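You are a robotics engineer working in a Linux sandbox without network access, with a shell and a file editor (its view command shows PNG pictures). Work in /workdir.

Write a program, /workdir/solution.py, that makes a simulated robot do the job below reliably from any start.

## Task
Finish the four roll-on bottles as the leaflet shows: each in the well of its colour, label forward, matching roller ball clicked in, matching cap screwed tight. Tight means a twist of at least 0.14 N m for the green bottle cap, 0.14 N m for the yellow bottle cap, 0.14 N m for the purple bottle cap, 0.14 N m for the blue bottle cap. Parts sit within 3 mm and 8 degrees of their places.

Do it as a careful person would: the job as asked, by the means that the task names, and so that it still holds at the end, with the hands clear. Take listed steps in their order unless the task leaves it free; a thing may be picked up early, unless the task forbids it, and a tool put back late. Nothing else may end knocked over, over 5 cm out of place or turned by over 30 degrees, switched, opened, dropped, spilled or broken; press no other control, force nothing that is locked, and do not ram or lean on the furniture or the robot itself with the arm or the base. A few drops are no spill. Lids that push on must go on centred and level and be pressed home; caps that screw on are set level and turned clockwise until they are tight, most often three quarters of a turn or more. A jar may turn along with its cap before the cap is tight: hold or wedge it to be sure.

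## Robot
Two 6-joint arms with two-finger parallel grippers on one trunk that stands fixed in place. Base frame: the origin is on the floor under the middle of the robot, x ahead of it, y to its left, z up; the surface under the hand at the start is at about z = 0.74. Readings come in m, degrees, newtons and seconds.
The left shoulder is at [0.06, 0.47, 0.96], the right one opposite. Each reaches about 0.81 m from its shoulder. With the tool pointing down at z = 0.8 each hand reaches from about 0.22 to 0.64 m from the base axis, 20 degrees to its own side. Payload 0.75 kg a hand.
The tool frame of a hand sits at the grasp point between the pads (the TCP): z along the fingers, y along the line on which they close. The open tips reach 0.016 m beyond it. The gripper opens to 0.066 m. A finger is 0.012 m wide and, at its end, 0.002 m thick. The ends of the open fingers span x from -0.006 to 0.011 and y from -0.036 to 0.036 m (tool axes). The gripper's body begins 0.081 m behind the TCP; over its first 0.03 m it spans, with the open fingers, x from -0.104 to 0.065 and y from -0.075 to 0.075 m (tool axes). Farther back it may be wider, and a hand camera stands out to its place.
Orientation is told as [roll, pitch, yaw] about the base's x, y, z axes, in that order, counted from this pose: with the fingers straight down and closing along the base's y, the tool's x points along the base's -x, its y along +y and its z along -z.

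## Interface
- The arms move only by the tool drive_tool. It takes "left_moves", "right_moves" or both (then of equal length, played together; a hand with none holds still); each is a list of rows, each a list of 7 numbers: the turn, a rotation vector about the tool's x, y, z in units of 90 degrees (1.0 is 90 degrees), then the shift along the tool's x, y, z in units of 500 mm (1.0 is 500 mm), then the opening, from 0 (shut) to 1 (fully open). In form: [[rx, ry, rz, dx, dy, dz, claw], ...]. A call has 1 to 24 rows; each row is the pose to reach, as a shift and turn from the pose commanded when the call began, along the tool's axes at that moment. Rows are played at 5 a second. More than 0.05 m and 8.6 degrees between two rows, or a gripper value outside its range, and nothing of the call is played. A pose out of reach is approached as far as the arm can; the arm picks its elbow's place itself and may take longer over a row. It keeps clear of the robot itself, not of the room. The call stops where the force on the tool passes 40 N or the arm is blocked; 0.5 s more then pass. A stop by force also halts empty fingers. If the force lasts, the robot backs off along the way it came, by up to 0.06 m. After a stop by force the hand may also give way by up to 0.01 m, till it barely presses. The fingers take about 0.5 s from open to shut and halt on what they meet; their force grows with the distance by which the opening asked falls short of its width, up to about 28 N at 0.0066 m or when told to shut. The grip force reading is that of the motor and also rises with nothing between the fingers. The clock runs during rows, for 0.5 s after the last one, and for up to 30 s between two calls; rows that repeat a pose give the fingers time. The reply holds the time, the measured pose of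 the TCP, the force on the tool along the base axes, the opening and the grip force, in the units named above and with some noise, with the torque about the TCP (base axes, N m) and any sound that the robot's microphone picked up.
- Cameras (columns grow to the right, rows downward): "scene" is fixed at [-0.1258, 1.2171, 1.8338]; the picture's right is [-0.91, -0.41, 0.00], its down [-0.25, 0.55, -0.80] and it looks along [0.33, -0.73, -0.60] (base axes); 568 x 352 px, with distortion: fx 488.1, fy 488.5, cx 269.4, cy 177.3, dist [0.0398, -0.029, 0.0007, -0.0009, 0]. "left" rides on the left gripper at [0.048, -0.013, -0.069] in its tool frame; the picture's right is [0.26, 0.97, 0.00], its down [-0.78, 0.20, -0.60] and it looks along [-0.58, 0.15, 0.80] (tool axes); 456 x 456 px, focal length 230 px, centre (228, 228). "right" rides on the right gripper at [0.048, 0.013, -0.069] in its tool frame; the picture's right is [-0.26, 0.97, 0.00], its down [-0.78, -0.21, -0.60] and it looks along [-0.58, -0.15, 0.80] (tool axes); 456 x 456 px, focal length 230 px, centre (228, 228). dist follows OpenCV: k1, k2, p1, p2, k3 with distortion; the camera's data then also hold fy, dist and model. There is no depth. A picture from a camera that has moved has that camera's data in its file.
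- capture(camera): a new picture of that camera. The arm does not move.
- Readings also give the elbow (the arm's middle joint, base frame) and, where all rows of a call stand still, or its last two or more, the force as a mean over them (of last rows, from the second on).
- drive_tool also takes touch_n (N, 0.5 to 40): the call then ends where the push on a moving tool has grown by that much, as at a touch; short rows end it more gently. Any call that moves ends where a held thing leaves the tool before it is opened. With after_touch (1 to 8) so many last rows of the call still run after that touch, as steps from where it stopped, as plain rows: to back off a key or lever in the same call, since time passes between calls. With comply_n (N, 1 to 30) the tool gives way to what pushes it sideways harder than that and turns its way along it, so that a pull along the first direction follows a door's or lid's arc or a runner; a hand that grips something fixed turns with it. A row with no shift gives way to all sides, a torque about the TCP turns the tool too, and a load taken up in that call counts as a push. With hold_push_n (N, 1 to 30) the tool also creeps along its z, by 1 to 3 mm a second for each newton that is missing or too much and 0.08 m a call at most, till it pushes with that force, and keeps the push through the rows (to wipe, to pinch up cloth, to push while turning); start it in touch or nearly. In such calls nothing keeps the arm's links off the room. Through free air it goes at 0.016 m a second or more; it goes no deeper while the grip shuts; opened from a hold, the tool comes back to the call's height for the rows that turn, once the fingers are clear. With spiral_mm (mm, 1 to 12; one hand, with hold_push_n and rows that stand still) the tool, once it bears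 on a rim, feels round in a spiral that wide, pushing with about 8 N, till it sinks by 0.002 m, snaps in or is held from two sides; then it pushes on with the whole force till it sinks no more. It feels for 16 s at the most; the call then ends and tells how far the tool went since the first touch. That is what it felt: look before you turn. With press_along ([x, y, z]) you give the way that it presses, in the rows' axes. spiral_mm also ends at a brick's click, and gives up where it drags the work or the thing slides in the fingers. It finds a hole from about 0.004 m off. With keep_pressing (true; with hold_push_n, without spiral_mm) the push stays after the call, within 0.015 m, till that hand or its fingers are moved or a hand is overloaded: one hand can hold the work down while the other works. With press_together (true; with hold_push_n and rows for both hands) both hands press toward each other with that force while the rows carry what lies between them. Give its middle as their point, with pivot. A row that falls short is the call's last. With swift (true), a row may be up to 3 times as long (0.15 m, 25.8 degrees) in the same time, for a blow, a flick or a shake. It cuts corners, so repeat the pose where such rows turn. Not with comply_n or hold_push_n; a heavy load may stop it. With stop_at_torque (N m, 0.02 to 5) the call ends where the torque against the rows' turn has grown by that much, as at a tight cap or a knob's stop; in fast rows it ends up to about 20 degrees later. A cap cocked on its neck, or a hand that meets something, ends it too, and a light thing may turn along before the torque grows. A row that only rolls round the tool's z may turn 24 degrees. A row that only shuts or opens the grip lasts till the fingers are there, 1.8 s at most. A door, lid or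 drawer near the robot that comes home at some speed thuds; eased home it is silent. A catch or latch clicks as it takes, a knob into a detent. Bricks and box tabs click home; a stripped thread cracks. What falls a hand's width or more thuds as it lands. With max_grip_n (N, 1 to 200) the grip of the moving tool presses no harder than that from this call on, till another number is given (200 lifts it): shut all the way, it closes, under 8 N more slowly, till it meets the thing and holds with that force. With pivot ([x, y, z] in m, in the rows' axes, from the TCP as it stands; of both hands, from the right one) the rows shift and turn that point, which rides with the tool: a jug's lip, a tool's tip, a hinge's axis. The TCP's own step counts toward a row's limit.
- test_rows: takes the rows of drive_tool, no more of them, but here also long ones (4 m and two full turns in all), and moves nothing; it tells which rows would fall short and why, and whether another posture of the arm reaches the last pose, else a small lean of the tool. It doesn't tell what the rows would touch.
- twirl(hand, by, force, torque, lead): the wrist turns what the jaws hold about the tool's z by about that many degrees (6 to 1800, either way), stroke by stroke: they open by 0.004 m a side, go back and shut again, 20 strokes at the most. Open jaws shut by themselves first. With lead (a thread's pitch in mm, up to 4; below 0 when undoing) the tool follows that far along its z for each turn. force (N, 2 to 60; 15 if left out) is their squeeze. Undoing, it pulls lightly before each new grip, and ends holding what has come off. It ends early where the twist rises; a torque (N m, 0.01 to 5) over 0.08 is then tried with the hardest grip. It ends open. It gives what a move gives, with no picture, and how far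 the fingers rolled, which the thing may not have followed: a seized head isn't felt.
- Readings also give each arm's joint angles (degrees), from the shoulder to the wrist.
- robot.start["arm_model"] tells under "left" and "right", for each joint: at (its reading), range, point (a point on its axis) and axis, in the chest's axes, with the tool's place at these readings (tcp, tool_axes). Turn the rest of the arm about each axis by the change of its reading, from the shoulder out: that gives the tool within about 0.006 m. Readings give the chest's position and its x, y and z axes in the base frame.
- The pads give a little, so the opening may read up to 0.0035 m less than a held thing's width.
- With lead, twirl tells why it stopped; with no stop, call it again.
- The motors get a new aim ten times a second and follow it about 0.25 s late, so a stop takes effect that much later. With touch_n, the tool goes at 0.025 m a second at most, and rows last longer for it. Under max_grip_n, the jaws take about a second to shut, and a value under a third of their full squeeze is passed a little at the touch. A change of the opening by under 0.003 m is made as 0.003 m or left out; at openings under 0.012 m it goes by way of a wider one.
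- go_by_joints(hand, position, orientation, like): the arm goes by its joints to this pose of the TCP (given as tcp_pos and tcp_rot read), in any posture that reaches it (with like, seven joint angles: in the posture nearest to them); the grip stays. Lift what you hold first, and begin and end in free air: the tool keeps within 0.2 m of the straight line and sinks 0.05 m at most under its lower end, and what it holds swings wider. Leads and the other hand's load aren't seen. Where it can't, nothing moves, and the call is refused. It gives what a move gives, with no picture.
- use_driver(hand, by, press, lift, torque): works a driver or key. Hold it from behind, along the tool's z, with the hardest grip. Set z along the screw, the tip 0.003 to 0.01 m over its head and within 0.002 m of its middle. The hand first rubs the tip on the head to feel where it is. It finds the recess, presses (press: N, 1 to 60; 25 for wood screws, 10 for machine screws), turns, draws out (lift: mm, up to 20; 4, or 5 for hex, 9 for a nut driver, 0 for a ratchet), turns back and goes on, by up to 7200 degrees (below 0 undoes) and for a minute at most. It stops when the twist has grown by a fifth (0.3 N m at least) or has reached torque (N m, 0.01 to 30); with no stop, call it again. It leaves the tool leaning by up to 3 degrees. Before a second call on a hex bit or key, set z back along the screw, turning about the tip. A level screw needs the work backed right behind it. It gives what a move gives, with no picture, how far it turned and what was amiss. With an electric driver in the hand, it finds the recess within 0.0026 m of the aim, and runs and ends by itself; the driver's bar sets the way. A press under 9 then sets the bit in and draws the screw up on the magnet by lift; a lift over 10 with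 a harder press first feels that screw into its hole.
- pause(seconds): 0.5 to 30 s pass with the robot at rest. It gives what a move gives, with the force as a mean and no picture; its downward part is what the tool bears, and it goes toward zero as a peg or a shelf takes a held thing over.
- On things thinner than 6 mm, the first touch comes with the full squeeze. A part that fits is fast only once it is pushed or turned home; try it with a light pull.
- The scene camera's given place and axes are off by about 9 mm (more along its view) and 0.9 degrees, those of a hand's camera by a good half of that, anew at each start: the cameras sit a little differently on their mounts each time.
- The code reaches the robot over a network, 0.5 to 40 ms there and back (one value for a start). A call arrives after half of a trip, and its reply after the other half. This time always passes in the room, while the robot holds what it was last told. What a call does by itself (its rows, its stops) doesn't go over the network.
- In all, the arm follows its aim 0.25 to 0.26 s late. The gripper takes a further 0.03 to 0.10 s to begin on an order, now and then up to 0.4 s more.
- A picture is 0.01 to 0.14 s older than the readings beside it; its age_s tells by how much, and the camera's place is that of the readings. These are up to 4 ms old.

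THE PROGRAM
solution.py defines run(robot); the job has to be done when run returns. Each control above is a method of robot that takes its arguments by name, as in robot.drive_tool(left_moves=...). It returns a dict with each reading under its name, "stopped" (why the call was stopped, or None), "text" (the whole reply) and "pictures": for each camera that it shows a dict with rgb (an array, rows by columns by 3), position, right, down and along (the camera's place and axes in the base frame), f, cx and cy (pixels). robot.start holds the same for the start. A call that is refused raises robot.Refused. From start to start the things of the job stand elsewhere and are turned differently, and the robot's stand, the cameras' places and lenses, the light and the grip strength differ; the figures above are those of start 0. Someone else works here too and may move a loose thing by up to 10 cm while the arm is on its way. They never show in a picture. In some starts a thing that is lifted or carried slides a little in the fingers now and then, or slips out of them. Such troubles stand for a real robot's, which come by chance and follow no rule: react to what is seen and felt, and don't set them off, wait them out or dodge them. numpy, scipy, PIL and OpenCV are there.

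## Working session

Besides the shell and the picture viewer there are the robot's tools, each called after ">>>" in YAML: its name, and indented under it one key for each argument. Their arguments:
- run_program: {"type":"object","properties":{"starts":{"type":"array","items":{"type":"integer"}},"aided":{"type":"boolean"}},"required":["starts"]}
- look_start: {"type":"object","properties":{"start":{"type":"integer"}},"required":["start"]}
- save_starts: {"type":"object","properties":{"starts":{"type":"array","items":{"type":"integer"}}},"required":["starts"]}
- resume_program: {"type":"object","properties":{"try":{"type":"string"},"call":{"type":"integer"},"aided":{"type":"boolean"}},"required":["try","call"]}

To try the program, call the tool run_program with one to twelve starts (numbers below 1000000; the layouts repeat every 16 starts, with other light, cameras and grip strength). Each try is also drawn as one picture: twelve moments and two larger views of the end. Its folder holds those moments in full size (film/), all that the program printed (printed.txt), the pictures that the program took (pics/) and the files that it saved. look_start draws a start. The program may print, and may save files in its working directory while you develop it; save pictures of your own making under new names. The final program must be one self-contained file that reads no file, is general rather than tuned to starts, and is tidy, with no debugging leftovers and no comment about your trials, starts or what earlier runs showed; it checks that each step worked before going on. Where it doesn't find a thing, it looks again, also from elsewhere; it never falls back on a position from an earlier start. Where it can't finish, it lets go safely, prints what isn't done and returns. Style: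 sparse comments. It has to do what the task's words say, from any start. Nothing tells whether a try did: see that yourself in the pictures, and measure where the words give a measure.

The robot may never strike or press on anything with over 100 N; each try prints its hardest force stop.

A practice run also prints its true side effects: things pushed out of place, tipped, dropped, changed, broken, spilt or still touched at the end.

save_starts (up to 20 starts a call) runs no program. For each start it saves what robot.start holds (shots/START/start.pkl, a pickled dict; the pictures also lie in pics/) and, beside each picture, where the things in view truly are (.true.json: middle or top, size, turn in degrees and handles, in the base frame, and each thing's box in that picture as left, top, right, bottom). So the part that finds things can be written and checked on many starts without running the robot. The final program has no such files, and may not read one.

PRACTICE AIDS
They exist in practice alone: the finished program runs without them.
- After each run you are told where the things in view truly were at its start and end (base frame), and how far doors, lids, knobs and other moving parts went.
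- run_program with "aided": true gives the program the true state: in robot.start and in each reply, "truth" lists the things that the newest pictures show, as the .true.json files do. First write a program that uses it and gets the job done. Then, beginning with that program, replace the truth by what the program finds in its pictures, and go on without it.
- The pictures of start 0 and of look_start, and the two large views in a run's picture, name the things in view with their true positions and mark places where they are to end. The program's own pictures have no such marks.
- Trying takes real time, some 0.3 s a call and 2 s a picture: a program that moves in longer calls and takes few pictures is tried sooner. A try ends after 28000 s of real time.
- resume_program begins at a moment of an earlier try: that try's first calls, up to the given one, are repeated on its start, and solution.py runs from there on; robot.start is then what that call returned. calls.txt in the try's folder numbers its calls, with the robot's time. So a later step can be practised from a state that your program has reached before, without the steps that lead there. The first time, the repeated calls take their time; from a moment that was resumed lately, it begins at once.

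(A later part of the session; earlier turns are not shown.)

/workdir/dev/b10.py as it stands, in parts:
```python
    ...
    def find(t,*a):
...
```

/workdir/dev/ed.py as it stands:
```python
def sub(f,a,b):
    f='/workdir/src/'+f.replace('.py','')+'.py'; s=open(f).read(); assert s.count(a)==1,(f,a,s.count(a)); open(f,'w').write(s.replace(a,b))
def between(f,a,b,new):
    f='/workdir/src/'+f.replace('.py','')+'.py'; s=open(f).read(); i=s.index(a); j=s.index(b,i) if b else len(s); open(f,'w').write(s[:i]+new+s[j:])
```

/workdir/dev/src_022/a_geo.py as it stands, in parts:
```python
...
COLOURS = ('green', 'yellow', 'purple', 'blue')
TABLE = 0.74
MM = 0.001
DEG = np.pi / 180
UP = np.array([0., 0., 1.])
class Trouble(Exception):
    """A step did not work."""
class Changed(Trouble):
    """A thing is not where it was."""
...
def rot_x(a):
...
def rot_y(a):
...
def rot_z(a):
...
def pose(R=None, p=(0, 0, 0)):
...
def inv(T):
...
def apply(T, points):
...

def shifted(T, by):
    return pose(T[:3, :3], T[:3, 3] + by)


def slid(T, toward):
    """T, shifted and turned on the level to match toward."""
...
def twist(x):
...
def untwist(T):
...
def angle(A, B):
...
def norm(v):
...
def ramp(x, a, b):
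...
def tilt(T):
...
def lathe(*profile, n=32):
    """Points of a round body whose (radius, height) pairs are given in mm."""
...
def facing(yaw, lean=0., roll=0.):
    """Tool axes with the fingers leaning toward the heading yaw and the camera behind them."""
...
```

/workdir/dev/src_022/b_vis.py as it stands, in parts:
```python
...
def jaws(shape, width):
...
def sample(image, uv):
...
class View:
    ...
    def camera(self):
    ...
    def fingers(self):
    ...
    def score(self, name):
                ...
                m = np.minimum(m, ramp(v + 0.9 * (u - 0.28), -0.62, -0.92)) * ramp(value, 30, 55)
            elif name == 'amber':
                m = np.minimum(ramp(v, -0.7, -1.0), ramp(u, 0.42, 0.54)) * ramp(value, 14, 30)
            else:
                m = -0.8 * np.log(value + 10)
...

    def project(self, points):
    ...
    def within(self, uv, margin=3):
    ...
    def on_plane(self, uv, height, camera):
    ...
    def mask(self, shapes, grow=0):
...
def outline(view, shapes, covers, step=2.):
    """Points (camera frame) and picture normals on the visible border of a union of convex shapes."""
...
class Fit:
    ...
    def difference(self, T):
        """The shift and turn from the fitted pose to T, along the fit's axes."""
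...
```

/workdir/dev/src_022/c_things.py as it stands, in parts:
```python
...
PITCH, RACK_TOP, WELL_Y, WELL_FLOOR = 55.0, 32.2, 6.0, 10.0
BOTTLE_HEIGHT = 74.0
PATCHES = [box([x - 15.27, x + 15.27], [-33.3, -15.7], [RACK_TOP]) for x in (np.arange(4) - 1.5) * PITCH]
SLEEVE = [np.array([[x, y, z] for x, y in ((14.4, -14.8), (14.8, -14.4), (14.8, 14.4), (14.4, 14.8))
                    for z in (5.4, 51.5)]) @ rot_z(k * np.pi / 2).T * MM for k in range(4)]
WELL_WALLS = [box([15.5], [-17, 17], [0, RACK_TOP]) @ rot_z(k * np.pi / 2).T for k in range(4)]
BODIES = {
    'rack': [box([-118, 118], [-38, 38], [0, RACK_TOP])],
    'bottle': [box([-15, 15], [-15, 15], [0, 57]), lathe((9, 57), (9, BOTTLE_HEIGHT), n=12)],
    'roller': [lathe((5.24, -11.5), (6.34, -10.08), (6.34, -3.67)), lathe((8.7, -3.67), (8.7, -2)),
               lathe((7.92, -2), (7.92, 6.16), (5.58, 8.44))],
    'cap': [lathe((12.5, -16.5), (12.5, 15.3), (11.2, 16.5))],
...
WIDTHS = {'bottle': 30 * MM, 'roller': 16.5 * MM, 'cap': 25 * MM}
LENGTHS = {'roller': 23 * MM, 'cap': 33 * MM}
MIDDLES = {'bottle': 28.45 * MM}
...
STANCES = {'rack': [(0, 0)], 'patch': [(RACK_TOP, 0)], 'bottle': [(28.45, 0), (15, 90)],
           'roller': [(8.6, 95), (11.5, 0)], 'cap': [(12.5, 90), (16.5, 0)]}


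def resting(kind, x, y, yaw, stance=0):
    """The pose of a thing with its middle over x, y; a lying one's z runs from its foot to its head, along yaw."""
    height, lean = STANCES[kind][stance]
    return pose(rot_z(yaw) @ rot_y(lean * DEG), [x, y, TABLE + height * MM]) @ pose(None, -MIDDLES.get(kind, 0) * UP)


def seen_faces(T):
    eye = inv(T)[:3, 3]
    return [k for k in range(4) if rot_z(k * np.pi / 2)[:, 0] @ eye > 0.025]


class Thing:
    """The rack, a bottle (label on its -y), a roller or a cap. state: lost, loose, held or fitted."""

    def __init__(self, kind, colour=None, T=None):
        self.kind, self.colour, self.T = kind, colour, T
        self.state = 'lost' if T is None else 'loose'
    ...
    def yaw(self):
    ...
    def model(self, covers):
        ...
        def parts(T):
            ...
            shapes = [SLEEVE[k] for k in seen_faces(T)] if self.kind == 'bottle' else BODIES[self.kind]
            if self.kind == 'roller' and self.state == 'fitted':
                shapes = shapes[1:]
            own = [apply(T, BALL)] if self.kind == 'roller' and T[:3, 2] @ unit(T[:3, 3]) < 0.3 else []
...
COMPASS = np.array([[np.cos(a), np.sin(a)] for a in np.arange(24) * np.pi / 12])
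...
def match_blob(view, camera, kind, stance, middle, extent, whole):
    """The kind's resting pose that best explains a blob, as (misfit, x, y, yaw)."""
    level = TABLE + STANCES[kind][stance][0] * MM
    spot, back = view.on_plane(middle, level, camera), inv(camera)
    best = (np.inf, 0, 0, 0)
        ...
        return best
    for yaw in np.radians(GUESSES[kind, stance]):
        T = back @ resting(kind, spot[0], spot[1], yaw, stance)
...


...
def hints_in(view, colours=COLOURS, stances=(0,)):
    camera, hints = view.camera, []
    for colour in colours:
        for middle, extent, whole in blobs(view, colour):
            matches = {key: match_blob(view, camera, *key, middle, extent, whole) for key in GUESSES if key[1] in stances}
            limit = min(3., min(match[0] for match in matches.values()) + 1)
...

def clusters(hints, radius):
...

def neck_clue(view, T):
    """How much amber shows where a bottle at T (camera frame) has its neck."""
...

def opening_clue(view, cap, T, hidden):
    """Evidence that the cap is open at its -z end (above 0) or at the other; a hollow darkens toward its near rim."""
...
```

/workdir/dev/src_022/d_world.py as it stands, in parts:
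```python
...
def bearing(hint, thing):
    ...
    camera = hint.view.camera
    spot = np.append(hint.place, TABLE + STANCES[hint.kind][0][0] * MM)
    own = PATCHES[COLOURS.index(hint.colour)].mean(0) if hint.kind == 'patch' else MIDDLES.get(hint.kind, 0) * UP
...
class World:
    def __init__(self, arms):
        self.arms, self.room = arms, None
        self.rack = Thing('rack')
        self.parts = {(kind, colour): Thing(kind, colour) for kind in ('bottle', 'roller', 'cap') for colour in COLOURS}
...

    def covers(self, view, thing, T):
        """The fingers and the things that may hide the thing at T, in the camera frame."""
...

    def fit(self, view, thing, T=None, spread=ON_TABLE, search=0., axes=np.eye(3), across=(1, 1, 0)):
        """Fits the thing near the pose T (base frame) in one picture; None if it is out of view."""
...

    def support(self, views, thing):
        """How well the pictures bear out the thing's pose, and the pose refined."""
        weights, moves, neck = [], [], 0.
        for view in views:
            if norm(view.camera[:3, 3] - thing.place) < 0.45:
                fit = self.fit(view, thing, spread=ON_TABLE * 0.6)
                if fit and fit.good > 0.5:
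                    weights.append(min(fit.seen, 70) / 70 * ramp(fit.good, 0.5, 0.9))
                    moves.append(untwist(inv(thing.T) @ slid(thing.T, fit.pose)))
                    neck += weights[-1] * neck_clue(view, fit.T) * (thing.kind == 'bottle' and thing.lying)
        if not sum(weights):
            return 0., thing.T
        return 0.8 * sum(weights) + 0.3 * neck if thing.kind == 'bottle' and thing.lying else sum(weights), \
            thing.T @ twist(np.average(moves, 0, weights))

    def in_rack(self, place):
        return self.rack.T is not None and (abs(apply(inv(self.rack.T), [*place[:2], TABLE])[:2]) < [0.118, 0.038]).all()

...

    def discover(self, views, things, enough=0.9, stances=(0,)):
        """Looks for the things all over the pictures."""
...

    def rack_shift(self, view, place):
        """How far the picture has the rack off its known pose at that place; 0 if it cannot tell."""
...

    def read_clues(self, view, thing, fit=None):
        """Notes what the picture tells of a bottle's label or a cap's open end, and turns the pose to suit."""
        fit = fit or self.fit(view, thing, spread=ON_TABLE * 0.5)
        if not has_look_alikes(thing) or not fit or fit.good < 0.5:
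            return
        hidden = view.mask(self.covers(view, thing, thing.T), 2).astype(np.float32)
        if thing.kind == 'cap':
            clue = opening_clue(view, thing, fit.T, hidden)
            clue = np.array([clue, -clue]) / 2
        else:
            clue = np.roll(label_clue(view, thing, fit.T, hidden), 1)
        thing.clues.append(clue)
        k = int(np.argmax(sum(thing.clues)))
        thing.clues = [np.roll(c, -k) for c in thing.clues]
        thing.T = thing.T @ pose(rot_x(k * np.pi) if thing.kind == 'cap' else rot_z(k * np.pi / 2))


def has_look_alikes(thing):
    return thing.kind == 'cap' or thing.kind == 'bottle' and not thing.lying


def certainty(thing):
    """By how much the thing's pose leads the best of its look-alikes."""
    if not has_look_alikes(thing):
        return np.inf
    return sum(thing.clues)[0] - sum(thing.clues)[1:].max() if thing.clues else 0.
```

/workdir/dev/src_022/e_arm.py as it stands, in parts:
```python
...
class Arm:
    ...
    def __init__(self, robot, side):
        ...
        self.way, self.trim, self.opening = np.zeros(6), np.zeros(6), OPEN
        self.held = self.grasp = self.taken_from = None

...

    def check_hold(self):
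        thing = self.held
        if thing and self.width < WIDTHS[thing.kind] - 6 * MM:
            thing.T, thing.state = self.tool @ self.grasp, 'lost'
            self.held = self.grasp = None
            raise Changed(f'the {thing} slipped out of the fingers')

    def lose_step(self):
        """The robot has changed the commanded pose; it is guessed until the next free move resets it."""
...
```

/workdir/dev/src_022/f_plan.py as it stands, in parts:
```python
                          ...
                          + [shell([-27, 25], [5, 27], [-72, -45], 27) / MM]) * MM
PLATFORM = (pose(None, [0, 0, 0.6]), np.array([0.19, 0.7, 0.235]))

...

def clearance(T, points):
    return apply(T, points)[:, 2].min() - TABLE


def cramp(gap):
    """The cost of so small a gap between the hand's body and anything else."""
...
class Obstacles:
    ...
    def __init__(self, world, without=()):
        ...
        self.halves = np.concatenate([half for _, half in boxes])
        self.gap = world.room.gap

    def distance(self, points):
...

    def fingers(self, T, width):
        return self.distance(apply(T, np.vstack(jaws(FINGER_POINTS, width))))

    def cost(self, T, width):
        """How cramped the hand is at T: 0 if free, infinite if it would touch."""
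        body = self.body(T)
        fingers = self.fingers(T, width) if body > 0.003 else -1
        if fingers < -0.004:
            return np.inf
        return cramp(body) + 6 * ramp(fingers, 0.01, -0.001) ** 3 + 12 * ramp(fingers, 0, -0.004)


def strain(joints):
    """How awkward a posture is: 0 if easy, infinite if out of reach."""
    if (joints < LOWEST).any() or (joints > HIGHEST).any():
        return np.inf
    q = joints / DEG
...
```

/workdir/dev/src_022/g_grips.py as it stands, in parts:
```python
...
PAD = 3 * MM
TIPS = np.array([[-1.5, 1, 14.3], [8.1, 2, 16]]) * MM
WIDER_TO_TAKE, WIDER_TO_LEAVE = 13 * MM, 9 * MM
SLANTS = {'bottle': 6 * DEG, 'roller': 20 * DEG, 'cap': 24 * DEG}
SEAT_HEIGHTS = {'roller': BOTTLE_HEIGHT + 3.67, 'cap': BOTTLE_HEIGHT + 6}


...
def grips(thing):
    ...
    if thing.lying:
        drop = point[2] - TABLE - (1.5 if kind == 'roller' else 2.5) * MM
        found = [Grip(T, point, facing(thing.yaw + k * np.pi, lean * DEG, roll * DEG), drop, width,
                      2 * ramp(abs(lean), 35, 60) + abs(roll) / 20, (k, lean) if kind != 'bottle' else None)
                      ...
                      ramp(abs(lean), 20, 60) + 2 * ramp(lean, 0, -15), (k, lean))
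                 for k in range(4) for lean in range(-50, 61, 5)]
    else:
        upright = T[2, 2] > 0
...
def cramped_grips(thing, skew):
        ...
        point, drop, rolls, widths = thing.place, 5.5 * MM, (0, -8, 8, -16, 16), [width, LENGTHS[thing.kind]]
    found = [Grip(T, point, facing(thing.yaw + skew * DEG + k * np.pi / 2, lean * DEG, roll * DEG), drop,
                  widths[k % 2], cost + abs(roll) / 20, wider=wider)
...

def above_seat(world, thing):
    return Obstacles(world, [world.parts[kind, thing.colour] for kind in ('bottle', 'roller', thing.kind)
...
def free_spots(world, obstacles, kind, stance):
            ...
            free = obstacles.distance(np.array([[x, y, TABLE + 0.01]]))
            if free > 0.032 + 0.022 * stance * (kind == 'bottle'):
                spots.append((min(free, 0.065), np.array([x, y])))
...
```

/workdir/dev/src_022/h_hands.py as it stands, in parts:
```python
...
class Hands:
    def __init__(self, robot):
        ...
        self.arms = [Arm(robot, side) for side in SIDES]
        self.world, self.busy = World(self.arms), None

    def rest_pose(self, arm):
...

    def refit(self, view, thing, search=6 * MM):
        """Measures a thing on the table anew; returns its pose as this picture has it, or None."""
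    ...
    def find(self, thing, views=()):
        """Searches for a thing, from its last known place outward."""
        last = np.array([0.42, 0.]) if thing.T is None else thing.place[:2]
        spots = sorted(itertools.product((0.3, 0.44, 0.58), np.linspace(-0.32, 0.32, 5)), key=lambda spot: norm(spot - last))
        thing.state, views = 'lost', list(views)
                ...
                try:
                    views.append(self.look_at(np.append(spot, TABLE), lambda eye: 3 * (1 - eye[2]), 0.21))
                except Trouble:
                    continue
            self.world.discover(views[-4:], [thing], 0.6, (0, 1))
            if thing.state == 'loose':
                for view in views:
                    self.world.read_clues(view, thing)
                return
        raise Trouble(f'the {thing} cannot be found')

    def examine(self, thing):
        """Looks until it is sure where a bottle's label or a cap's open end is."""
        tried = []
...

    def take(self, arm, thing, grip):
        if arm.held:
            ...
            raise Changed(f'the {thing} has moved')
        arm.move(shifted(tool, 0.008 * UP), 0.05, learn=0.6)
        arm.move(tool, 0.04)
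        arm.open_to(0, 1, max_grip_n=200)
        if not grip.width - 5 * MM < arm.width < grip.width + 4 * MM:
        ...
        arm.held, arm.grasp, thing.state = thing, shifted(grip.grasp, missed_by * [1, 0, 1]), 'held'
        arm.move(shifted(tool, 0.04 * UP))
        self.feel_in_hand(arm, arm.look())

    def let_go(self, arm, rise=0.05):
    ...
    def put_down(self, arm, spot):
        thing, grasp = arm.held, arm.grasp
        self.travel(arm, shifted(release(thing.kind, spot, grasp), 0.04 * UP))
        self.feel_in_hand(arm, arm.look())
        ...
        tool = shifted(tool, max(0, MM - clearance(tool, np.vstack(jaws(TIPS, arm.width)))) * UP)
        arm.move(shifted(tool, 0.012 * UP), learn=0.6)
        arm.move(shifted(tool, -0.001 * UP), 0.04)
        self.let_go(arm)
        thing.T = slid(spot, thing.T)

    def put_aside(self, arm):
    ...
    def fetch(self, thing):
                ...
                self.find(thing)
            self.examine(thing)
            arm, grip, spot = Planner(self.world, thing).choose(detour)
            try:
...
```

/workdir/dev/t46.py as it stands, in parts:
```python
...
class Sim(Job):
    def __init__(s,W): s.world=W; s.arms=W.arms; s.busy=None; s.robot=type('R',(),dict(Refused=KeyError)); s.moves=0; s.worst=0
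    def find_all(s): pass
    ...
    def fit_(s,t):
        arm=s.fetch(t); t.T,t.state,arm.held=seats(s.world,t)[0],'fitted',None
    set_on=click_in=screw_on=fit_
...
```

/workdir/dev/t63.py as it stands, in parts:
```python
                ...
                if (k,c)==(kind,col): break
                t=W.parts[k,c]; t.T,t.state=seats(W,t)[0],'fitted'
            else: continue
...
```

```bash
cd /workdir && python3 - <<'E'
exec(open('dev/ed.py').read())
# --- things
sub('c_things','''           'roller': [(8.6, 95), (11.5, 0)], 'cap': [(12.5, 90), (16.5, 0)]}
''','''           'roller': [(8.6, 95), (11.5, 0)], 'cap': [(12.5, 90), (16.5, 0)]}
''')
sub('c_things','''def resting(kind, x, y, yaw, stance=0):
    """The pose of a thing with its middle over x, y; a lying one's z runs from its foot to its head, along yaw."""
    height, lean = STANCES[kind][stance]
    return pose(rot_z(yaw) @ rot_y(lean * DEG), [x, y, TABLE + height * MM]) @ pose(None, -MIDDLES.get(kind, 0) * UP)
''','''def resting(kind, x, y, yaw, stance=0):
    """The pose of a thing with its middle over x, y; a lying one's z runs from its foot to its head, along yaw."""
    R = rot_z(yaw) @ rot_y(STANCES[kind][stance % 2][1] * DEG)
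    return pose(R, [x, y, level_of(kind, stance)]) @ pose(None, -MIDDLES.get(kind, 0) * UP)


def level_of(kind, stance):
    """The height of a resting thing's middle; stances 2 and 3 are stances 0 and 1 on top of the rack."""
    return TABLE + (STANCES[kind][stance % 2][0] + RACK_TOP * (stance > 1)) * MM


def leaning_in_well(well, side, slope):
    """The pose of a bottle that has one edge in a well and leans over that well's side."""
    edge = np.array([15.5 - 31 * np.sin(slope) ** 2, 0, RACK_TOP - WELL_FLOOR - 15.5 * np.sin(2 * slope)]) * MM
    return well @ pose(rot_z(side * np.pi / 2)) @ pose(rot_y(slope), edge) @ pose(None, [-15 * MM, 0, 0])
''')
sub('c_things','''    level = TABLE + STANCES[kind][stance][0] * MM
    spot, back = view.on_plane(middle, level, camera), inv(camera)''','''    level = level_of(kind, stance)
    spot, back = view.on_plane(middle, level, camera), inv(camera)''')
sub('c_things','''np.radians(GUESSES[kind, stance])''','''np.radians(GUESSES[kind, stance % 2])''')
sub('c_things','''    camera, hints = view.camera, []
''','''    camera, hints = view.camera, []
    keys = [('patch', 0), *itertools.product(WIDTHS, stances)]
''')
sub('c_things','''for key in GUESSES if key[1] in stances}''','''for key in keys}''')
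sub('c_things','''            if self.kind == 'roller' and self.state == 'fitted':
''','''            if self.kind == 'roller' and self.state != 'held' and self.place[2] > TABLE + BOTTLE_HEIGHT * MM:
''')
between('c_things','def neck_clue','def opening_clue','''def neck_clue(view, T, covers):
    """Evidence that a bottle at T (camera frame) has its neck where that pose puts it."""
    neck = apply(T, lathe((8.5, 60), (8.5, BOTTLE_HEIGHT), n=16))
    points, normals = outline(view, [neck], covers + [apply(T, BODIES['bottle'][0])], 1.)
    if len(points) < 8:
        return 0.
    across = np.log(sample(view.rgb, view.project(points)[:, None] + np.arange(-4, 5)[:, None] * normals[:, None]) + 8)
    edge = np.median(np.linalg.norm(across[:, 3:] - across[:, :-3], axis=2).max(1))
    return ramp(len(points), 8, 40) * np.clip((edge - 0.55) / 0.3, -1.2, 1.2)


''')
sub('b_vis','''            elif name == 'amber':
                m = np.minimum(ramp(v, -0.7, -1.0), ramp(u, 0.42, 0.54)) * ramp(value, 14, 30)
''','')
# --- world
sub('d_world','''np.append(hint.place, TABLE + STANCES[hint.kind][0][0] * MM)''','''np.append(hint.place, level_of(hint.kind, 0))''')
between('d_world','    def covers(self','    def fit(self','''    def well(self, colour):
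        return self.rack.T @ pose(None, np.array([(COLOURS.index(colour) - 1.5) * PITCH, WELL_Y, WELL_FLOOR]) * MM)

    def seat(self, thing):
        if thing.kind == 'bottle':
            return self.well(thing.colour)
        return pose(None, self.parts['bottle', thing.colour].place + SEAT_HEIGHTS[thing.kind] * MM * UP)

    def covers(self, view, thing, T):
        """The fingers and the things that may hide the thing at T or blend with it, in the camera frame."""
        back, shapes = inv(view.camera), view.fingers()
        middle = apply(back @ T, BODIES[thing.kind][0].mean(0))
        for other in self.known():
            if other.kind == 'rack' and thing.kind != 'rack':
                shapes += self.rack_covers(view, thing, T)
            elif (other.kind, other.colour) != (thing.kind, thing.colour):
                parts = [apply(back @ other.T, shape) for shape in BODIES[other.kind]]
                shapes += [points for points in parts if thing.kind == 'rack' or norm(points.mean(0)) < norm(middle)]
        return shapes

    def rack_covers(self, view, thing, T):
        rack = inv(view.camera) @ self.rack.T
        if not self.in_rack(T[:3, 3]):
            eye, spot = inv(rack)[:2, 3], apply(inv(self.rack.T), T[:3, 3])[:2]
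            behind = ((np.sign(spot) * (eye - spot) < 0) | (abs(spot) < RACK_HALF)).all()
            return [apply(rack, BODIES['rack'][0])] if behind else []
        if thing.kind != 'bottle' or clearance(T, BODIES['bottle'][0]) > (RACK_TOP - 2) * MM:
            return [apply(rack, PATCHES[COLOURS.index(thing.colour)])]
        well = min(map(self.well, COLOURS), key=lambda well: norm((well - T)[:2, 3]))
        well = T if tilt(T) < 12 * DEG else well
        sunk = inv(view.camera) @ shifted(well, (TABLE - well[2, 3]) * UP)
        return [apply(sunk, WELL_WALLS[k]) for k in seen_faces(sunk)]

''')
between('d_world','    def support(self','    def in_rack','''    def support(self, views, thing):
        """How well the pictures bear out the thing's pose, and the pose refined."""
        weights, moves = [], []
        for view in views:
            if norm(view.camera[:3, 3] - thing.place) < 0.45:
                fit = self.fit(view, thing, spread=ON_TABLE * 0.6)
                if fit and fit.good > 0.5:
                    weights.append(min(fit.seen, 70) / 70 * ramp(fit.good, 0.5, 0.9))
                    moves.append(untwist(inv(thing.T) @ slid(thing.T, fit.pose)))
                    weights[-1] /= 1 + (fit.difference(inv(view.camera) @ thing.T)[[2, 3, 4]] / OFF_LEVEL) @ \\
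                        (fit.difference(inv(view.camera) @ thing.T)[[2, 3, 4]] / OFF_LEVEL)
        if not sum(weights):
            return 0., thing.T
        return sum(weights), thing.T @ twist(np.average(moves, 0, weights))

''')
sub('d_world','''                    weights.append(min(fit.seen, 70) / 70 * ramp(fit.good, 0.5, 0.9))
                    moves.append(untwist(inv(thing.T) @ slid(thing.T, fit.pose)))
                    weights[-1] /= 1 + (fit.difference(inv(view.camera) @ thing.T)[[2, 3, 4]] / OFF_LEVEL) @ \\
                        (fit.difference(inv(view.camera) @ thing.T)[[2, 3, 4]] / OFF_LEVEL)
''','''                    level = slid(thing.T, fit.pose)
                    strain = norm(untwist(inv(level) @ fit.pose) / ([12 * MM] * 3 + [12 * DEG] * 3))
                    weights.append(min(fit.seen, 70) / 70 * ramp(fit.good, 0.5, 0.9) / (1 + strain ** 2))
                    moves.append(untwist(inv(thing.T) @ level))
''')
sub('d_world','''[:2]) < [0.118, 0.038]).all()''','''[:2]) < RACK_HALF).all()''')
sub('c_things','''BOTTLE_HEIGHT = 74.0
''','''BOTTLE_HEIGHT = 74.0
RACK_HALF = np.array([118, 38]) * MM
SEAT_HEIGHTS = {'roller': BOTTLE_HEIGHT + 3.67, 'cap': BOTTLE_HEIGHT + 6}
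''')
sub('g_grips','''SEAT_HEIGHTS = {'roller': BOTTLE_HEIGHT + 3.67, 'cap': BOTTLE_HEIGHT + 6}
''','')
sub('f_plan','''def clearance(T, points):
    return apply(T, points)[:, 2].min() - TABLE


''','')
sub('a_geo','''def shifted(T, by):''','''def clearance(T, points):
    return apply(T, points)[:, 2].min() - TABLE


def shifted(T, by):''')
between('d_world','    def discover(self','    def rack_shift','''    def discover(self, views, things, enough=0.9, fallen=False):
        """Looks for the things all over the pictures; a fallen one may rest in any way, also on the rack."""
        colours = [c for c in COLOURS if any(thing.colour in (c, None) for thing in things)]
        stances = range(4 if fallen else 1)
        hints = [hint for view in views for hint in hints_in(view, colours, stances)]
        for thing in things:
            if thing.kind == 'rack':
                poses = [T for T in rack_from(hints, 0.008)[:1] if T is not None]
            else:
                poses = [T for stance in stances for T in self.candidates(hints, thing, stance)]
                poses += [T for T in self.perches(thing) if any(shows(view, thing, T) for view in views)] if fallen else []
            trials = [self.support(views, Thing(thing.kind, thing.colour, T)) for T in poses]
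            support, T = max(trials, key=lambda trial: trial[0], default=(0, None))
            if support > enough:
                if thing.T is None or norm(thing.place - T[:3, 3]) > 3 * MM or abs(thing.T[:3, 2] @ T[:3, 2]) < 0.98:
                    thing.T, thing.clues = T, []
                thing.state = 'loose'

    def candidates(self, hints, thing, stance):
        rivals = [other.middle[:2] for other in self.known() if other is not thing and other.kind != 'rack']
        own = [h for h in hints if (h.kind, h.stance, h.colour) == (thing.kind, stance, thing.colour)
               and (self.in_rack if stance > 1 else self.in_the_open)(h.place)
               and all(norm(h.place - rival) > 0.012 for rival in rivals)]
        for group in clusters(own, 0.01)[:3]:
            place = np.average([hint.place for hint in group], 0, [hint.weight for hint in group])
            yaws = [hint.yaw for hint in sorted(group, key=lambda hint: -hint.weight)[:3]]
            if thing.kind == 'roller' and stance % 2 == 0:
                yaws.append(yaws[0] + np.pi)
            yield from (resting(thing.kind, *place, yaw, stance) for yaw in set(yaws))

    def perches(self, thing):
        """Poses in which a thing may be though no blob tells of it: where it last rested, in a well or on its bottle."""
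        if thing.T is not None and not thing.dropped:
            yield thing.T
        if thing.kind == 'bottle' and self.rack.state != 'lost':
            for well in map(self.well, COLOURS):
                if all(norm(other.place - well[:3, 3]) > 0.01 for other in self.known() if other.kind == 'bottle'):
                    yield well
                    yield from (leaning_in_well(well, k, slope * DEG) for k in range(4) for slope in range(18, 55, 6))
        elif thing.kind != 'bottle' and self.parts['bottle', thing.colour].state == 'fitted':
            yield self.seat(thing)

''')
sub('d_world','''        if thing.T is not None and not thing.dropped:
            yield thing.T
''','''        if thing.rested is not None:
            yield thing.rested
''')
between('d_world','    def read_clues','def certainty','''    def read_clues(self, view, thing, fit=None):
        """Notes what the picture tells of the way a bottle or a cap faces, and turns the pose to suit."""
        turns = look_alikes(thing)
        fit = fit or self.fit(view, thing, spread=ON_TABLE * 0.5)
        if not turns or not fit or fit.good < 0.5:
            return
        covers = self.covers(view, thing, thing.T)
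        hidden = view.mask(covers, 2).astype(np.float32)
        if thing.kind == 'cap':
            clue = opening_clue(view, thing, fit.T, hidden) * np.array([0.5, -0.5])
        elif thing.lying:
            clue = np.array([neck_clue(view, fit.T @ turned, covers) for turned in turns])
        else:
            clue = np.roll(label_clue(view, thing, fit.T, hidden), 1)
        thing.clues.append(clue)
        k = int(np.argmax(sum(thing.clues)))
        thing.clues = [np.roll(c, -k) for c in thing.clues]
        thing.T = thing.T @ turns[k]


def shows(view, thing, T):
    """Whether the picture has the thing's colour where it would be at T."""
    uv = view.project(apply(inv(view.camera) @ T, 40 * MM * UP * (thing.kind == 'bottle')))
    patch = uv + np.vstack([COMPASS, 2 * COMPASS]) * 4
    return view.within(uv) and sample(view.score(thing.colour), patch[None]).mean() > 0.4


def look_alikes(thing):
    """The turns of a thing that leave its coloured outline the same."""
    if thing.kind == 'bottle' and not thing.lying:
        return [pose(rot_z(k * np.pi / 2)) for k in range(4)]
    if thing.kind in ('bottle', 'cap'):
        return [pose(), pose(rot_x(np.pi), 2 * MIDDLES.get(thing.kind, 0) * UP)]
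    return []


''')
sub('d_world','''    if not has_look_alikes(thing):
        return np.inf''','''    if not look_alikes(thing):
        return np.inf''')
E
grep -n "well(\|seats(" src/*.py
```

```text
src/c_things.py:38:def leaning_in_well(well, side, slope):
src/d_world.py:85:    def well(self, colour):
src/d_world.py:90:            return self.well(thing.colour)
src/d_world.py:212:                    yield from (leaning_in_well(well, k, slope * DEG) for k in range(4) for slope in range(18, 55, 6))
src/g_grips.py:62:def well(world, colour):
src/g_grips.py:66:def seats(world, thing):
src/g_grips.py:69:        return [well(world, thing.colour)]
src/g_grips.py:81:    targets, back = seats(world, thing), inv(grasp)
src/g_grips.py:203:        bottle.T = shifted(well(world, bottle.colour), 0.015 * UP)
src/i_job.py:113:            thing.state, thing.T = 'fitted', seats(self.world, thing)[0]
src/i_job.py:165:        path, lowest = [], seats(self.world, cap)[0][2, 3] - THREAD_LENGTH
src/i_job.py:210:        cap.T = shifted(seats(self.world, cap)[0], -THREAD_LENGTH * UP)
```

```bash
cd /workdir && python3 - <<'E'
exec(open('dev/ed.py').read())
sub('d_world','''        if thing.rested is not None:
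            yield thing.rested
''','''        if thing.T is not None:
            yield thing.T
''')
sub('d_world','''        self.arms, self.room = arms, None
''','''        self.arms, self.room, self.bumps = arms, None, []
''')
between('g_grips','def well(world','def above_seat','')
sub('g_grips','''    targets, back = seats(world, thing), inv(grasp)
''','''    spins = [0] if thing.kind == 'bottle' else np.arange(0, 360, 10) * DEG
    targets, back = [world.seat(thing) @ pose(rot_z(spin)) for spin in spins], inv(grasp)
''')
sub('g_grips','shifted(well(world, bottle.colour), 0.015 * UP)','shifted(world.seat(bottle), 0.015 * UP)')
s=open('src/i_job.py').read().replace('seats(self.world, thing)[0]','self.world.seat(thing)').replace('seats(self.world, cap)[0]','self.world.seat(cap)'); open('src/i_job.py','w').write(s)
sub('g_grips','''        drop = point[2] - TABLE - (1.5 if kind == 'roller' else 2.5) * MM
''','''        drop = {'bottle': 12.5, 'roller': 6.6, 'cap': 10}[kind] * MM
''')
sub('g_grips','''                 for k in range(4) for lean in range(-50, 61, 5)]
''','''                 for k in range(4) for lean in range(-50, 61, 5) if abs(T[2, 1 - k % 2]) < 0.15]
''')
between('g_grips','''    if thing.kind == 'bottle':
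        point = apply(T, (30''','''    found = [Grip(T, point, facing(thing.yaw + skew''','''    rolls = (0, -8, 8, -16, 16) if thing.lying else [0]
    if thing.kind != 'bottle':
        point, drop, widths = thing.place, 5.5 * MM, [width, LENGTHS[thing.kind]]
    elif thing.lying:
        point, drop, widths = apply(T, 67 * MM * UP), 5 * MM, [NECK, None]
    else:
        point, drop, widths = apply(T, 47 * MM * UP), 11 * MM, [width, width]
''')
sub('c_things','''LENGTHS = {''','''NECK = 18 * MM
LENGTHS = {''')
sub('g_grips','''            if free > 0.032 + 0.022 * stance * (kind == 'bottle'):''','''            if free > 0.032 + 0.022 * stance * (kind == 'bottle') and all(norm(T[:2, 3] - [x, y]) > 0.05 for T in world.bumps):''')
# obstacles
sub('f_plan','''        self.gap = world.room.gap
''','''        self.gap, self.bumps = world.room.gap, world.bumps
''')
between('f_plan','''    def fingers(self, T, width):''','def strain','''    def cost(self, T, width):
        """How cramped the hand is at T: 0 if free, infinite if it cannot be there."""
        body = self.body(T)
        if body < 0.003:
            return np.inf
        tips, fingers = (self.distance(apply(T, np.vstack(jaws(points, width)))) for points in (TIPS, FINGER_POINTS))
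        if tips < 0 or fingers < -0.004:
            return np.inf
        bumps = sum(norm((bump - T)[:3, 3]) < 0.008 and angle(bump, T) < 14 * DEG for bump in self.bumps)
        return cramp(body) + 6 * ramp(fingers, 0.01, -0.001) ** 3 + 12 * ramp(fingers, 0, -0.004) + 10 * bumps


''')
sub('g_grips','''TIPS = np.array([[-1.5, 1, 14.3], [8.1, 2, 16]]) * MM
''','')
sub('f_plan','''PLATFORM =''','''TIPS = np.array([[-1.5, 1, 14.3], [8.1, 2, 16]]) * MM
PLATFORM =''')
# arm
between('e_arm','    def check_hold','    def lose_step','''    def check_hold(self):
        thing = self.held
        if thing and self.width < self.least_width:
            thing.T = resting(thing.kind, *(self.tool @ self.grasp)[:2, 3], 0)
            thing.state, thing.clues, self.held, self.grasp = 'lost', [], None, None
            raise Changed(f'the {thing} slipped out of the fingers')

''')
sub('e_arm','''self.held = self.grasp = self.taken_from = None''','''self.held = self.grasp = self.least_width = self.taken_from = None''')
# hands
sub('h_hands','''        self.world, self.busy = World(self.arms), None
''','''        self.world, self.busy, self.upsets = World(self.arms), None, []
''')
sub('h_hands','''            self.world.discover(views[-4:], [thing], 0.6, (0, 1))
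            if thing.state == 'loose':
                for view in views:
                    self.world.read_clues(view, thing)
                return
        raise Trouble(f'the {thing} cannot be found')
''','''            self.world.discover(views[-4:], [thing], 0.6, fallen=True)
            if thing.state == 'loose':
                for view in views:
                    self.world.read_clues(view, thing)
                if known and norm(thing.place[:2] - last) > 0.015:
                    self.upsets.append(thing.place[:2])
                return
        raise Trouble(f'the {thing} cannot be found')

    def look_round(self):
        """Finds anew the parts round each place that something has moved to, or where the hand has met something."""
        while self.upsets:
            place, views = self.upsets.pop(), []
            for thing in self.world.parts.values():
                if thing.state == 'loose' and 0.001 < norm(thing.place[:2] - place) < 0.13:
                    with contextlib.suppress(Trouble):
                        views = views or [self.look_down(place)]
                        self.find(thing, views)
''')
sub('h_hands','''        last = np.array([0.42, 0.]) if thing.T is None else thing.place[:2]
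''','''        known = thing.T is not None
        last = thing.place[:2] if known else np.array([0.42, 0.])
''')
sub('h_hands','''views.append(self.look_at(np.append(spot, TABLE), lambda eye: 3 * (1 - eye[2]), 0.21))''','''views.append(self.look_down(spot))''')
sub('h_hands','''    def refit(self''','''    def look_down(self, spot):
        return self.look_at(np.append(spot, TABLE), lambda eye: 3 * (1 - eye[2]), 0.21)

    def refit(self''')
sub('h_hands','''        """Looks until it is sure where a bottle's label or a cap's open end is."""''','''        """Looks until it is sure where a bottle's label or neck or a cap's open end is."""''')
sub('h_hands','''            if thing.kind == 'bottle':
                sides, spot = [thing.T[:3, :3] @ rot_z((k - 1) * np.pi / 2)[:, 0] for k in range(4)], thing.place + 0.03 * UP
                odds = np.exp(2 * sum(thing.clues, np.zeros(4)))
            else:
                sides, spot, odds = [thing.T[:3, 2], -thing.T[:3, 2]], thing.place, np.ones(2)
            others = Obstacles(self.world, [thing])
''','''            if thing.kind == 'cap':
                sides, odds = [thing.T[:3, 2], -thing.T[:3, 2]], np.ones(2)
            elif thing.lying:
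                sides, odds = [UP], np.ones(1)
            else:
                sides = [thing.T[:3, :3] @ rot_z((k - 1) * np.pi / 2)[:, 0] for k in range(4)]
                odds = np.exp(2 * sum(thing.clues, np.zeros(4)))
            spot, others = thing.middle, Obstacles(self.world, [thing])
''')
sub('h_hands','''    def take(self, arm, thing, grip):''','''    def lower(self, arm, T, gap=0., learn=0.):
        """Brings the hand down to gap above T, and up again if something is in its way."""
        arm.move(shifted(T, gap * UP), 0.045, learn)
        if (arm.tool - T)[2, 3] > gap + 5 * MM and arm.force[2] > 6:
            self.world.bumps.append(T)
            self.upsets.append(T[:2, 3])
            raise Trouble('something is in the way of the hand')

    def take(self, arm, thing, grip):''')
sub('h_hands','''        arm.move(shifted(tool, 0.008 * UP), 0.05, learn=0.6)
        arm.move(tool, 0.04)
''','''        self.lower(arm, tool, 0.008, learn=0.6)
        for _ in range(3):
            self.lower(arm, tool)
            if abs((inv(tool) @ arm.tool)[0, 3]) < 1.8 * MM:
                break
''')
sub('h_hands','''        arm.move(shifted(tool, 0.04 * UP))
        self.feel_in_hand(arm, arm.look())
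''','''        arm.least_width = min(grip.width, WIDTHS[thing.kind]) - 6 * MM
        arm.move(shifted(tool, 0.04 * UP))
        self.feel_in_hand(arm, arm.look())
''')
sub('h_hands','''        arm.move(shifted(tool, 0.012 * UP), learn=0.6)
        arm.move(shifted(tool, -0.001 * UP), 0.04)
        self.let_go(arm)
        thing.T = slid(spot, thing.T)
''','''        self.lower(arm, tool, 0.012, learn=0.6)
        self.lower(arm, tool, -0.001)
        self.let_go(arm)
        thing.T = slid(spot, thing.T)
        if thing.kind == 'bottle' and thing.lying != was_lying:
            thing.clues = []
''')
sub('h_hands','''        thing, grasp = arm.held, arm.grasp
        self.travel(arm, shifted(release''','''        thing, grasp, was_lying = arm.held, arm.grasp, Thing(arm.held.kind, T=arm.taken_from).lying
        self.travel(arm, shifted(release''')
sub('h_hands','''            self.examine(thing)
''','''            self.look_round()
            self.examine(thing)
''')
E
sed -i 's/seats(s.world,t)\[0\]/s.world.seat(t)/' dev/t46.py; sed -i 's/seats(W,t)\[0\]/W.seat(t)/g' dev/t61.py dev/t62.py dev/t63.py; sed -i 's/s.busy=None; s.robot/s.busy=None; s.upsets=[]; s.robot/' dev/t46.py; cat dev/off.py | head -12; cat dev/t57.py
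```

```text
import pickle,sys,glob,time,json
sys.path.insert(0,'/workdir/dev')
from ml import montage
for f in sorted(glob.glob(__import__('os').environ.get('SRC','/workdir/src')+'/[a-y]_*.py')): exec(compile(open(f).read(),f,'exec'))
np.set_printoptions(precision=2,suppress=True,linewidth=220)
def draw(view,shapes,col=(255,0,0),im=None,k=3):
    if im is None: im=cv2.resize(view.rgb.astype('u1'),None,fx=k,fy=k,interpolation=cv2.INTER_CUBIC)
    for X in shapes:
        if X[:,2].min()>.002: cv2.polylines(im,[np.round(((Hull(view,X).uv+.5)*k-.5)*16).astype(np.int32)],True,col,1,cv2.LINE_AA,4)
    return im
NAME={'bottle':'%s roll-on bottle','cap':'%s bottle cap','roller':'%s roller ball insert'}
def tname(t): return 'bottle rack' if t.kind=='rack' else NAME[t.kind]%t.colour
exec(open('/workdir/dev/lv.py').read().split("if __name__")[0])
for st in map(int,sys.argv[1:]):
    W,V,TR=survey(st)
    W.rough_calibration(V); W.discover(V,[W.rack,*W.parts.values()]); W.calibrate(V)
    th=W.known(); A=np.array([t.place[:2] for t in th]); B=np.array([TR[tname(t)]['centre'][:2] for t in th]); A-=A.mean(0); B-=B.mean(0)
    a=np.arctan2((A[:,0]*B[:,1]-A[:,1]*B[:,0]).sum(),(A*B).sum()); d=np.linalg.norm(A@rot_z(a)[:2,:2].T-B,axis=1)/MM
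    print(st,len(th),'%.2f %.1f'%(np.sqrt((d**2).mean()),d.max()),end=' | ',flush=True)
print()
```

```bash
cd /workdir && wc -l src/*.py && cat src/[a-y]_*.py > /tmp/sol_check.py && python3 -c "
import sys; sys.path.insert(0,'/tmp'); import sol_check; print('ok')" && python3 -m pyflakes /tmp/sol_check.py 2>&1 | head; ls dev | head -120; ls runs | tail -40
```

```text
  163 src/a_geo.py
  234 src/b_vis.py
  227 src/c_things.py
  286 src/d_world.py
  159 src/e_arm.py
  213 src/f_plan.py
  225 src/g_grips.py
  264 src/h_hands.py
  248 src/i_job.py
    5 src/y_main.py
 2024 total
ok
python3.13: No module named pyflakes
b1.py
b10.py
b2.py
b3.py
b4.py
b5.py
b6.py
b7.py
b8.py
b9.py
base0.py
cal0.pkl
cal0.py
cams.pkl
caps.pkl
col.pkl
crop.py
e1.py
e2.py
e3.py
e4.py
ed.py
eps.pkl
kin.py
lv.py
mk.py
ml.py
mont.py
mont2.py
mv.py
off.py
pics.py
sm.py
src_013
src_016
src_019
src_021
src_022
sv.py
t1.py
t10.py
t11.py
t12.py
t13.py
t14.py
t15.py
t16.py
t17.py
t18.py
t19.py
t2.py
t20.py
t21.py
t22.py
t23.py
t24.py
t25.py
t26.py
t27.py
t28.py
t29.py
t3.py
t30.py
t31.py
t32.py
t33.py
t34.py
t35.py
t36.py
t37.py
t38.py
t39.py
t4.py
t40.py
t41.py
t42.py
t43.py
t44.py
t45.py
t46.py
t47.py
t48.py
t49.py
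t5.py
t50.py
t51.py
t52.py
t53.py
t54.py
t55.py
t56.py
t57.py
t6.py
t60.py
t61.py
t62.py
t63.py
t64.py
t65.py
t66.py
t67.py
t7.py
t8.py
t9.py
top.py
truth.py
vis0.py
w0.pkl
w1.pkl
w10.pkl
w12.pkl
w14.pkl
w15.pkl
w2.pkl
w3.pkl
w5.pkl
w6.pkl
w7.pkl
w9.pkl
z.py
013_start0
013_start1
013_start2
013_start3
013_start5
013_start7
014_start3
015_start3
016_start32
016_start33
016_start34
016_start35
016_start36
016_start37
016_start38
016_start39
017_start33
018_start36
019_start40
019_start41
019_start42
019_start43
019_start44
019_start45
019_start46
019_start47
021_start41
021_start43
021_start44
021_start46
022_start1008
022_start1009
022_start1010
022_start1011
023_start52
023_start53
023_start54
024_start52
024_start53
024_start54
```

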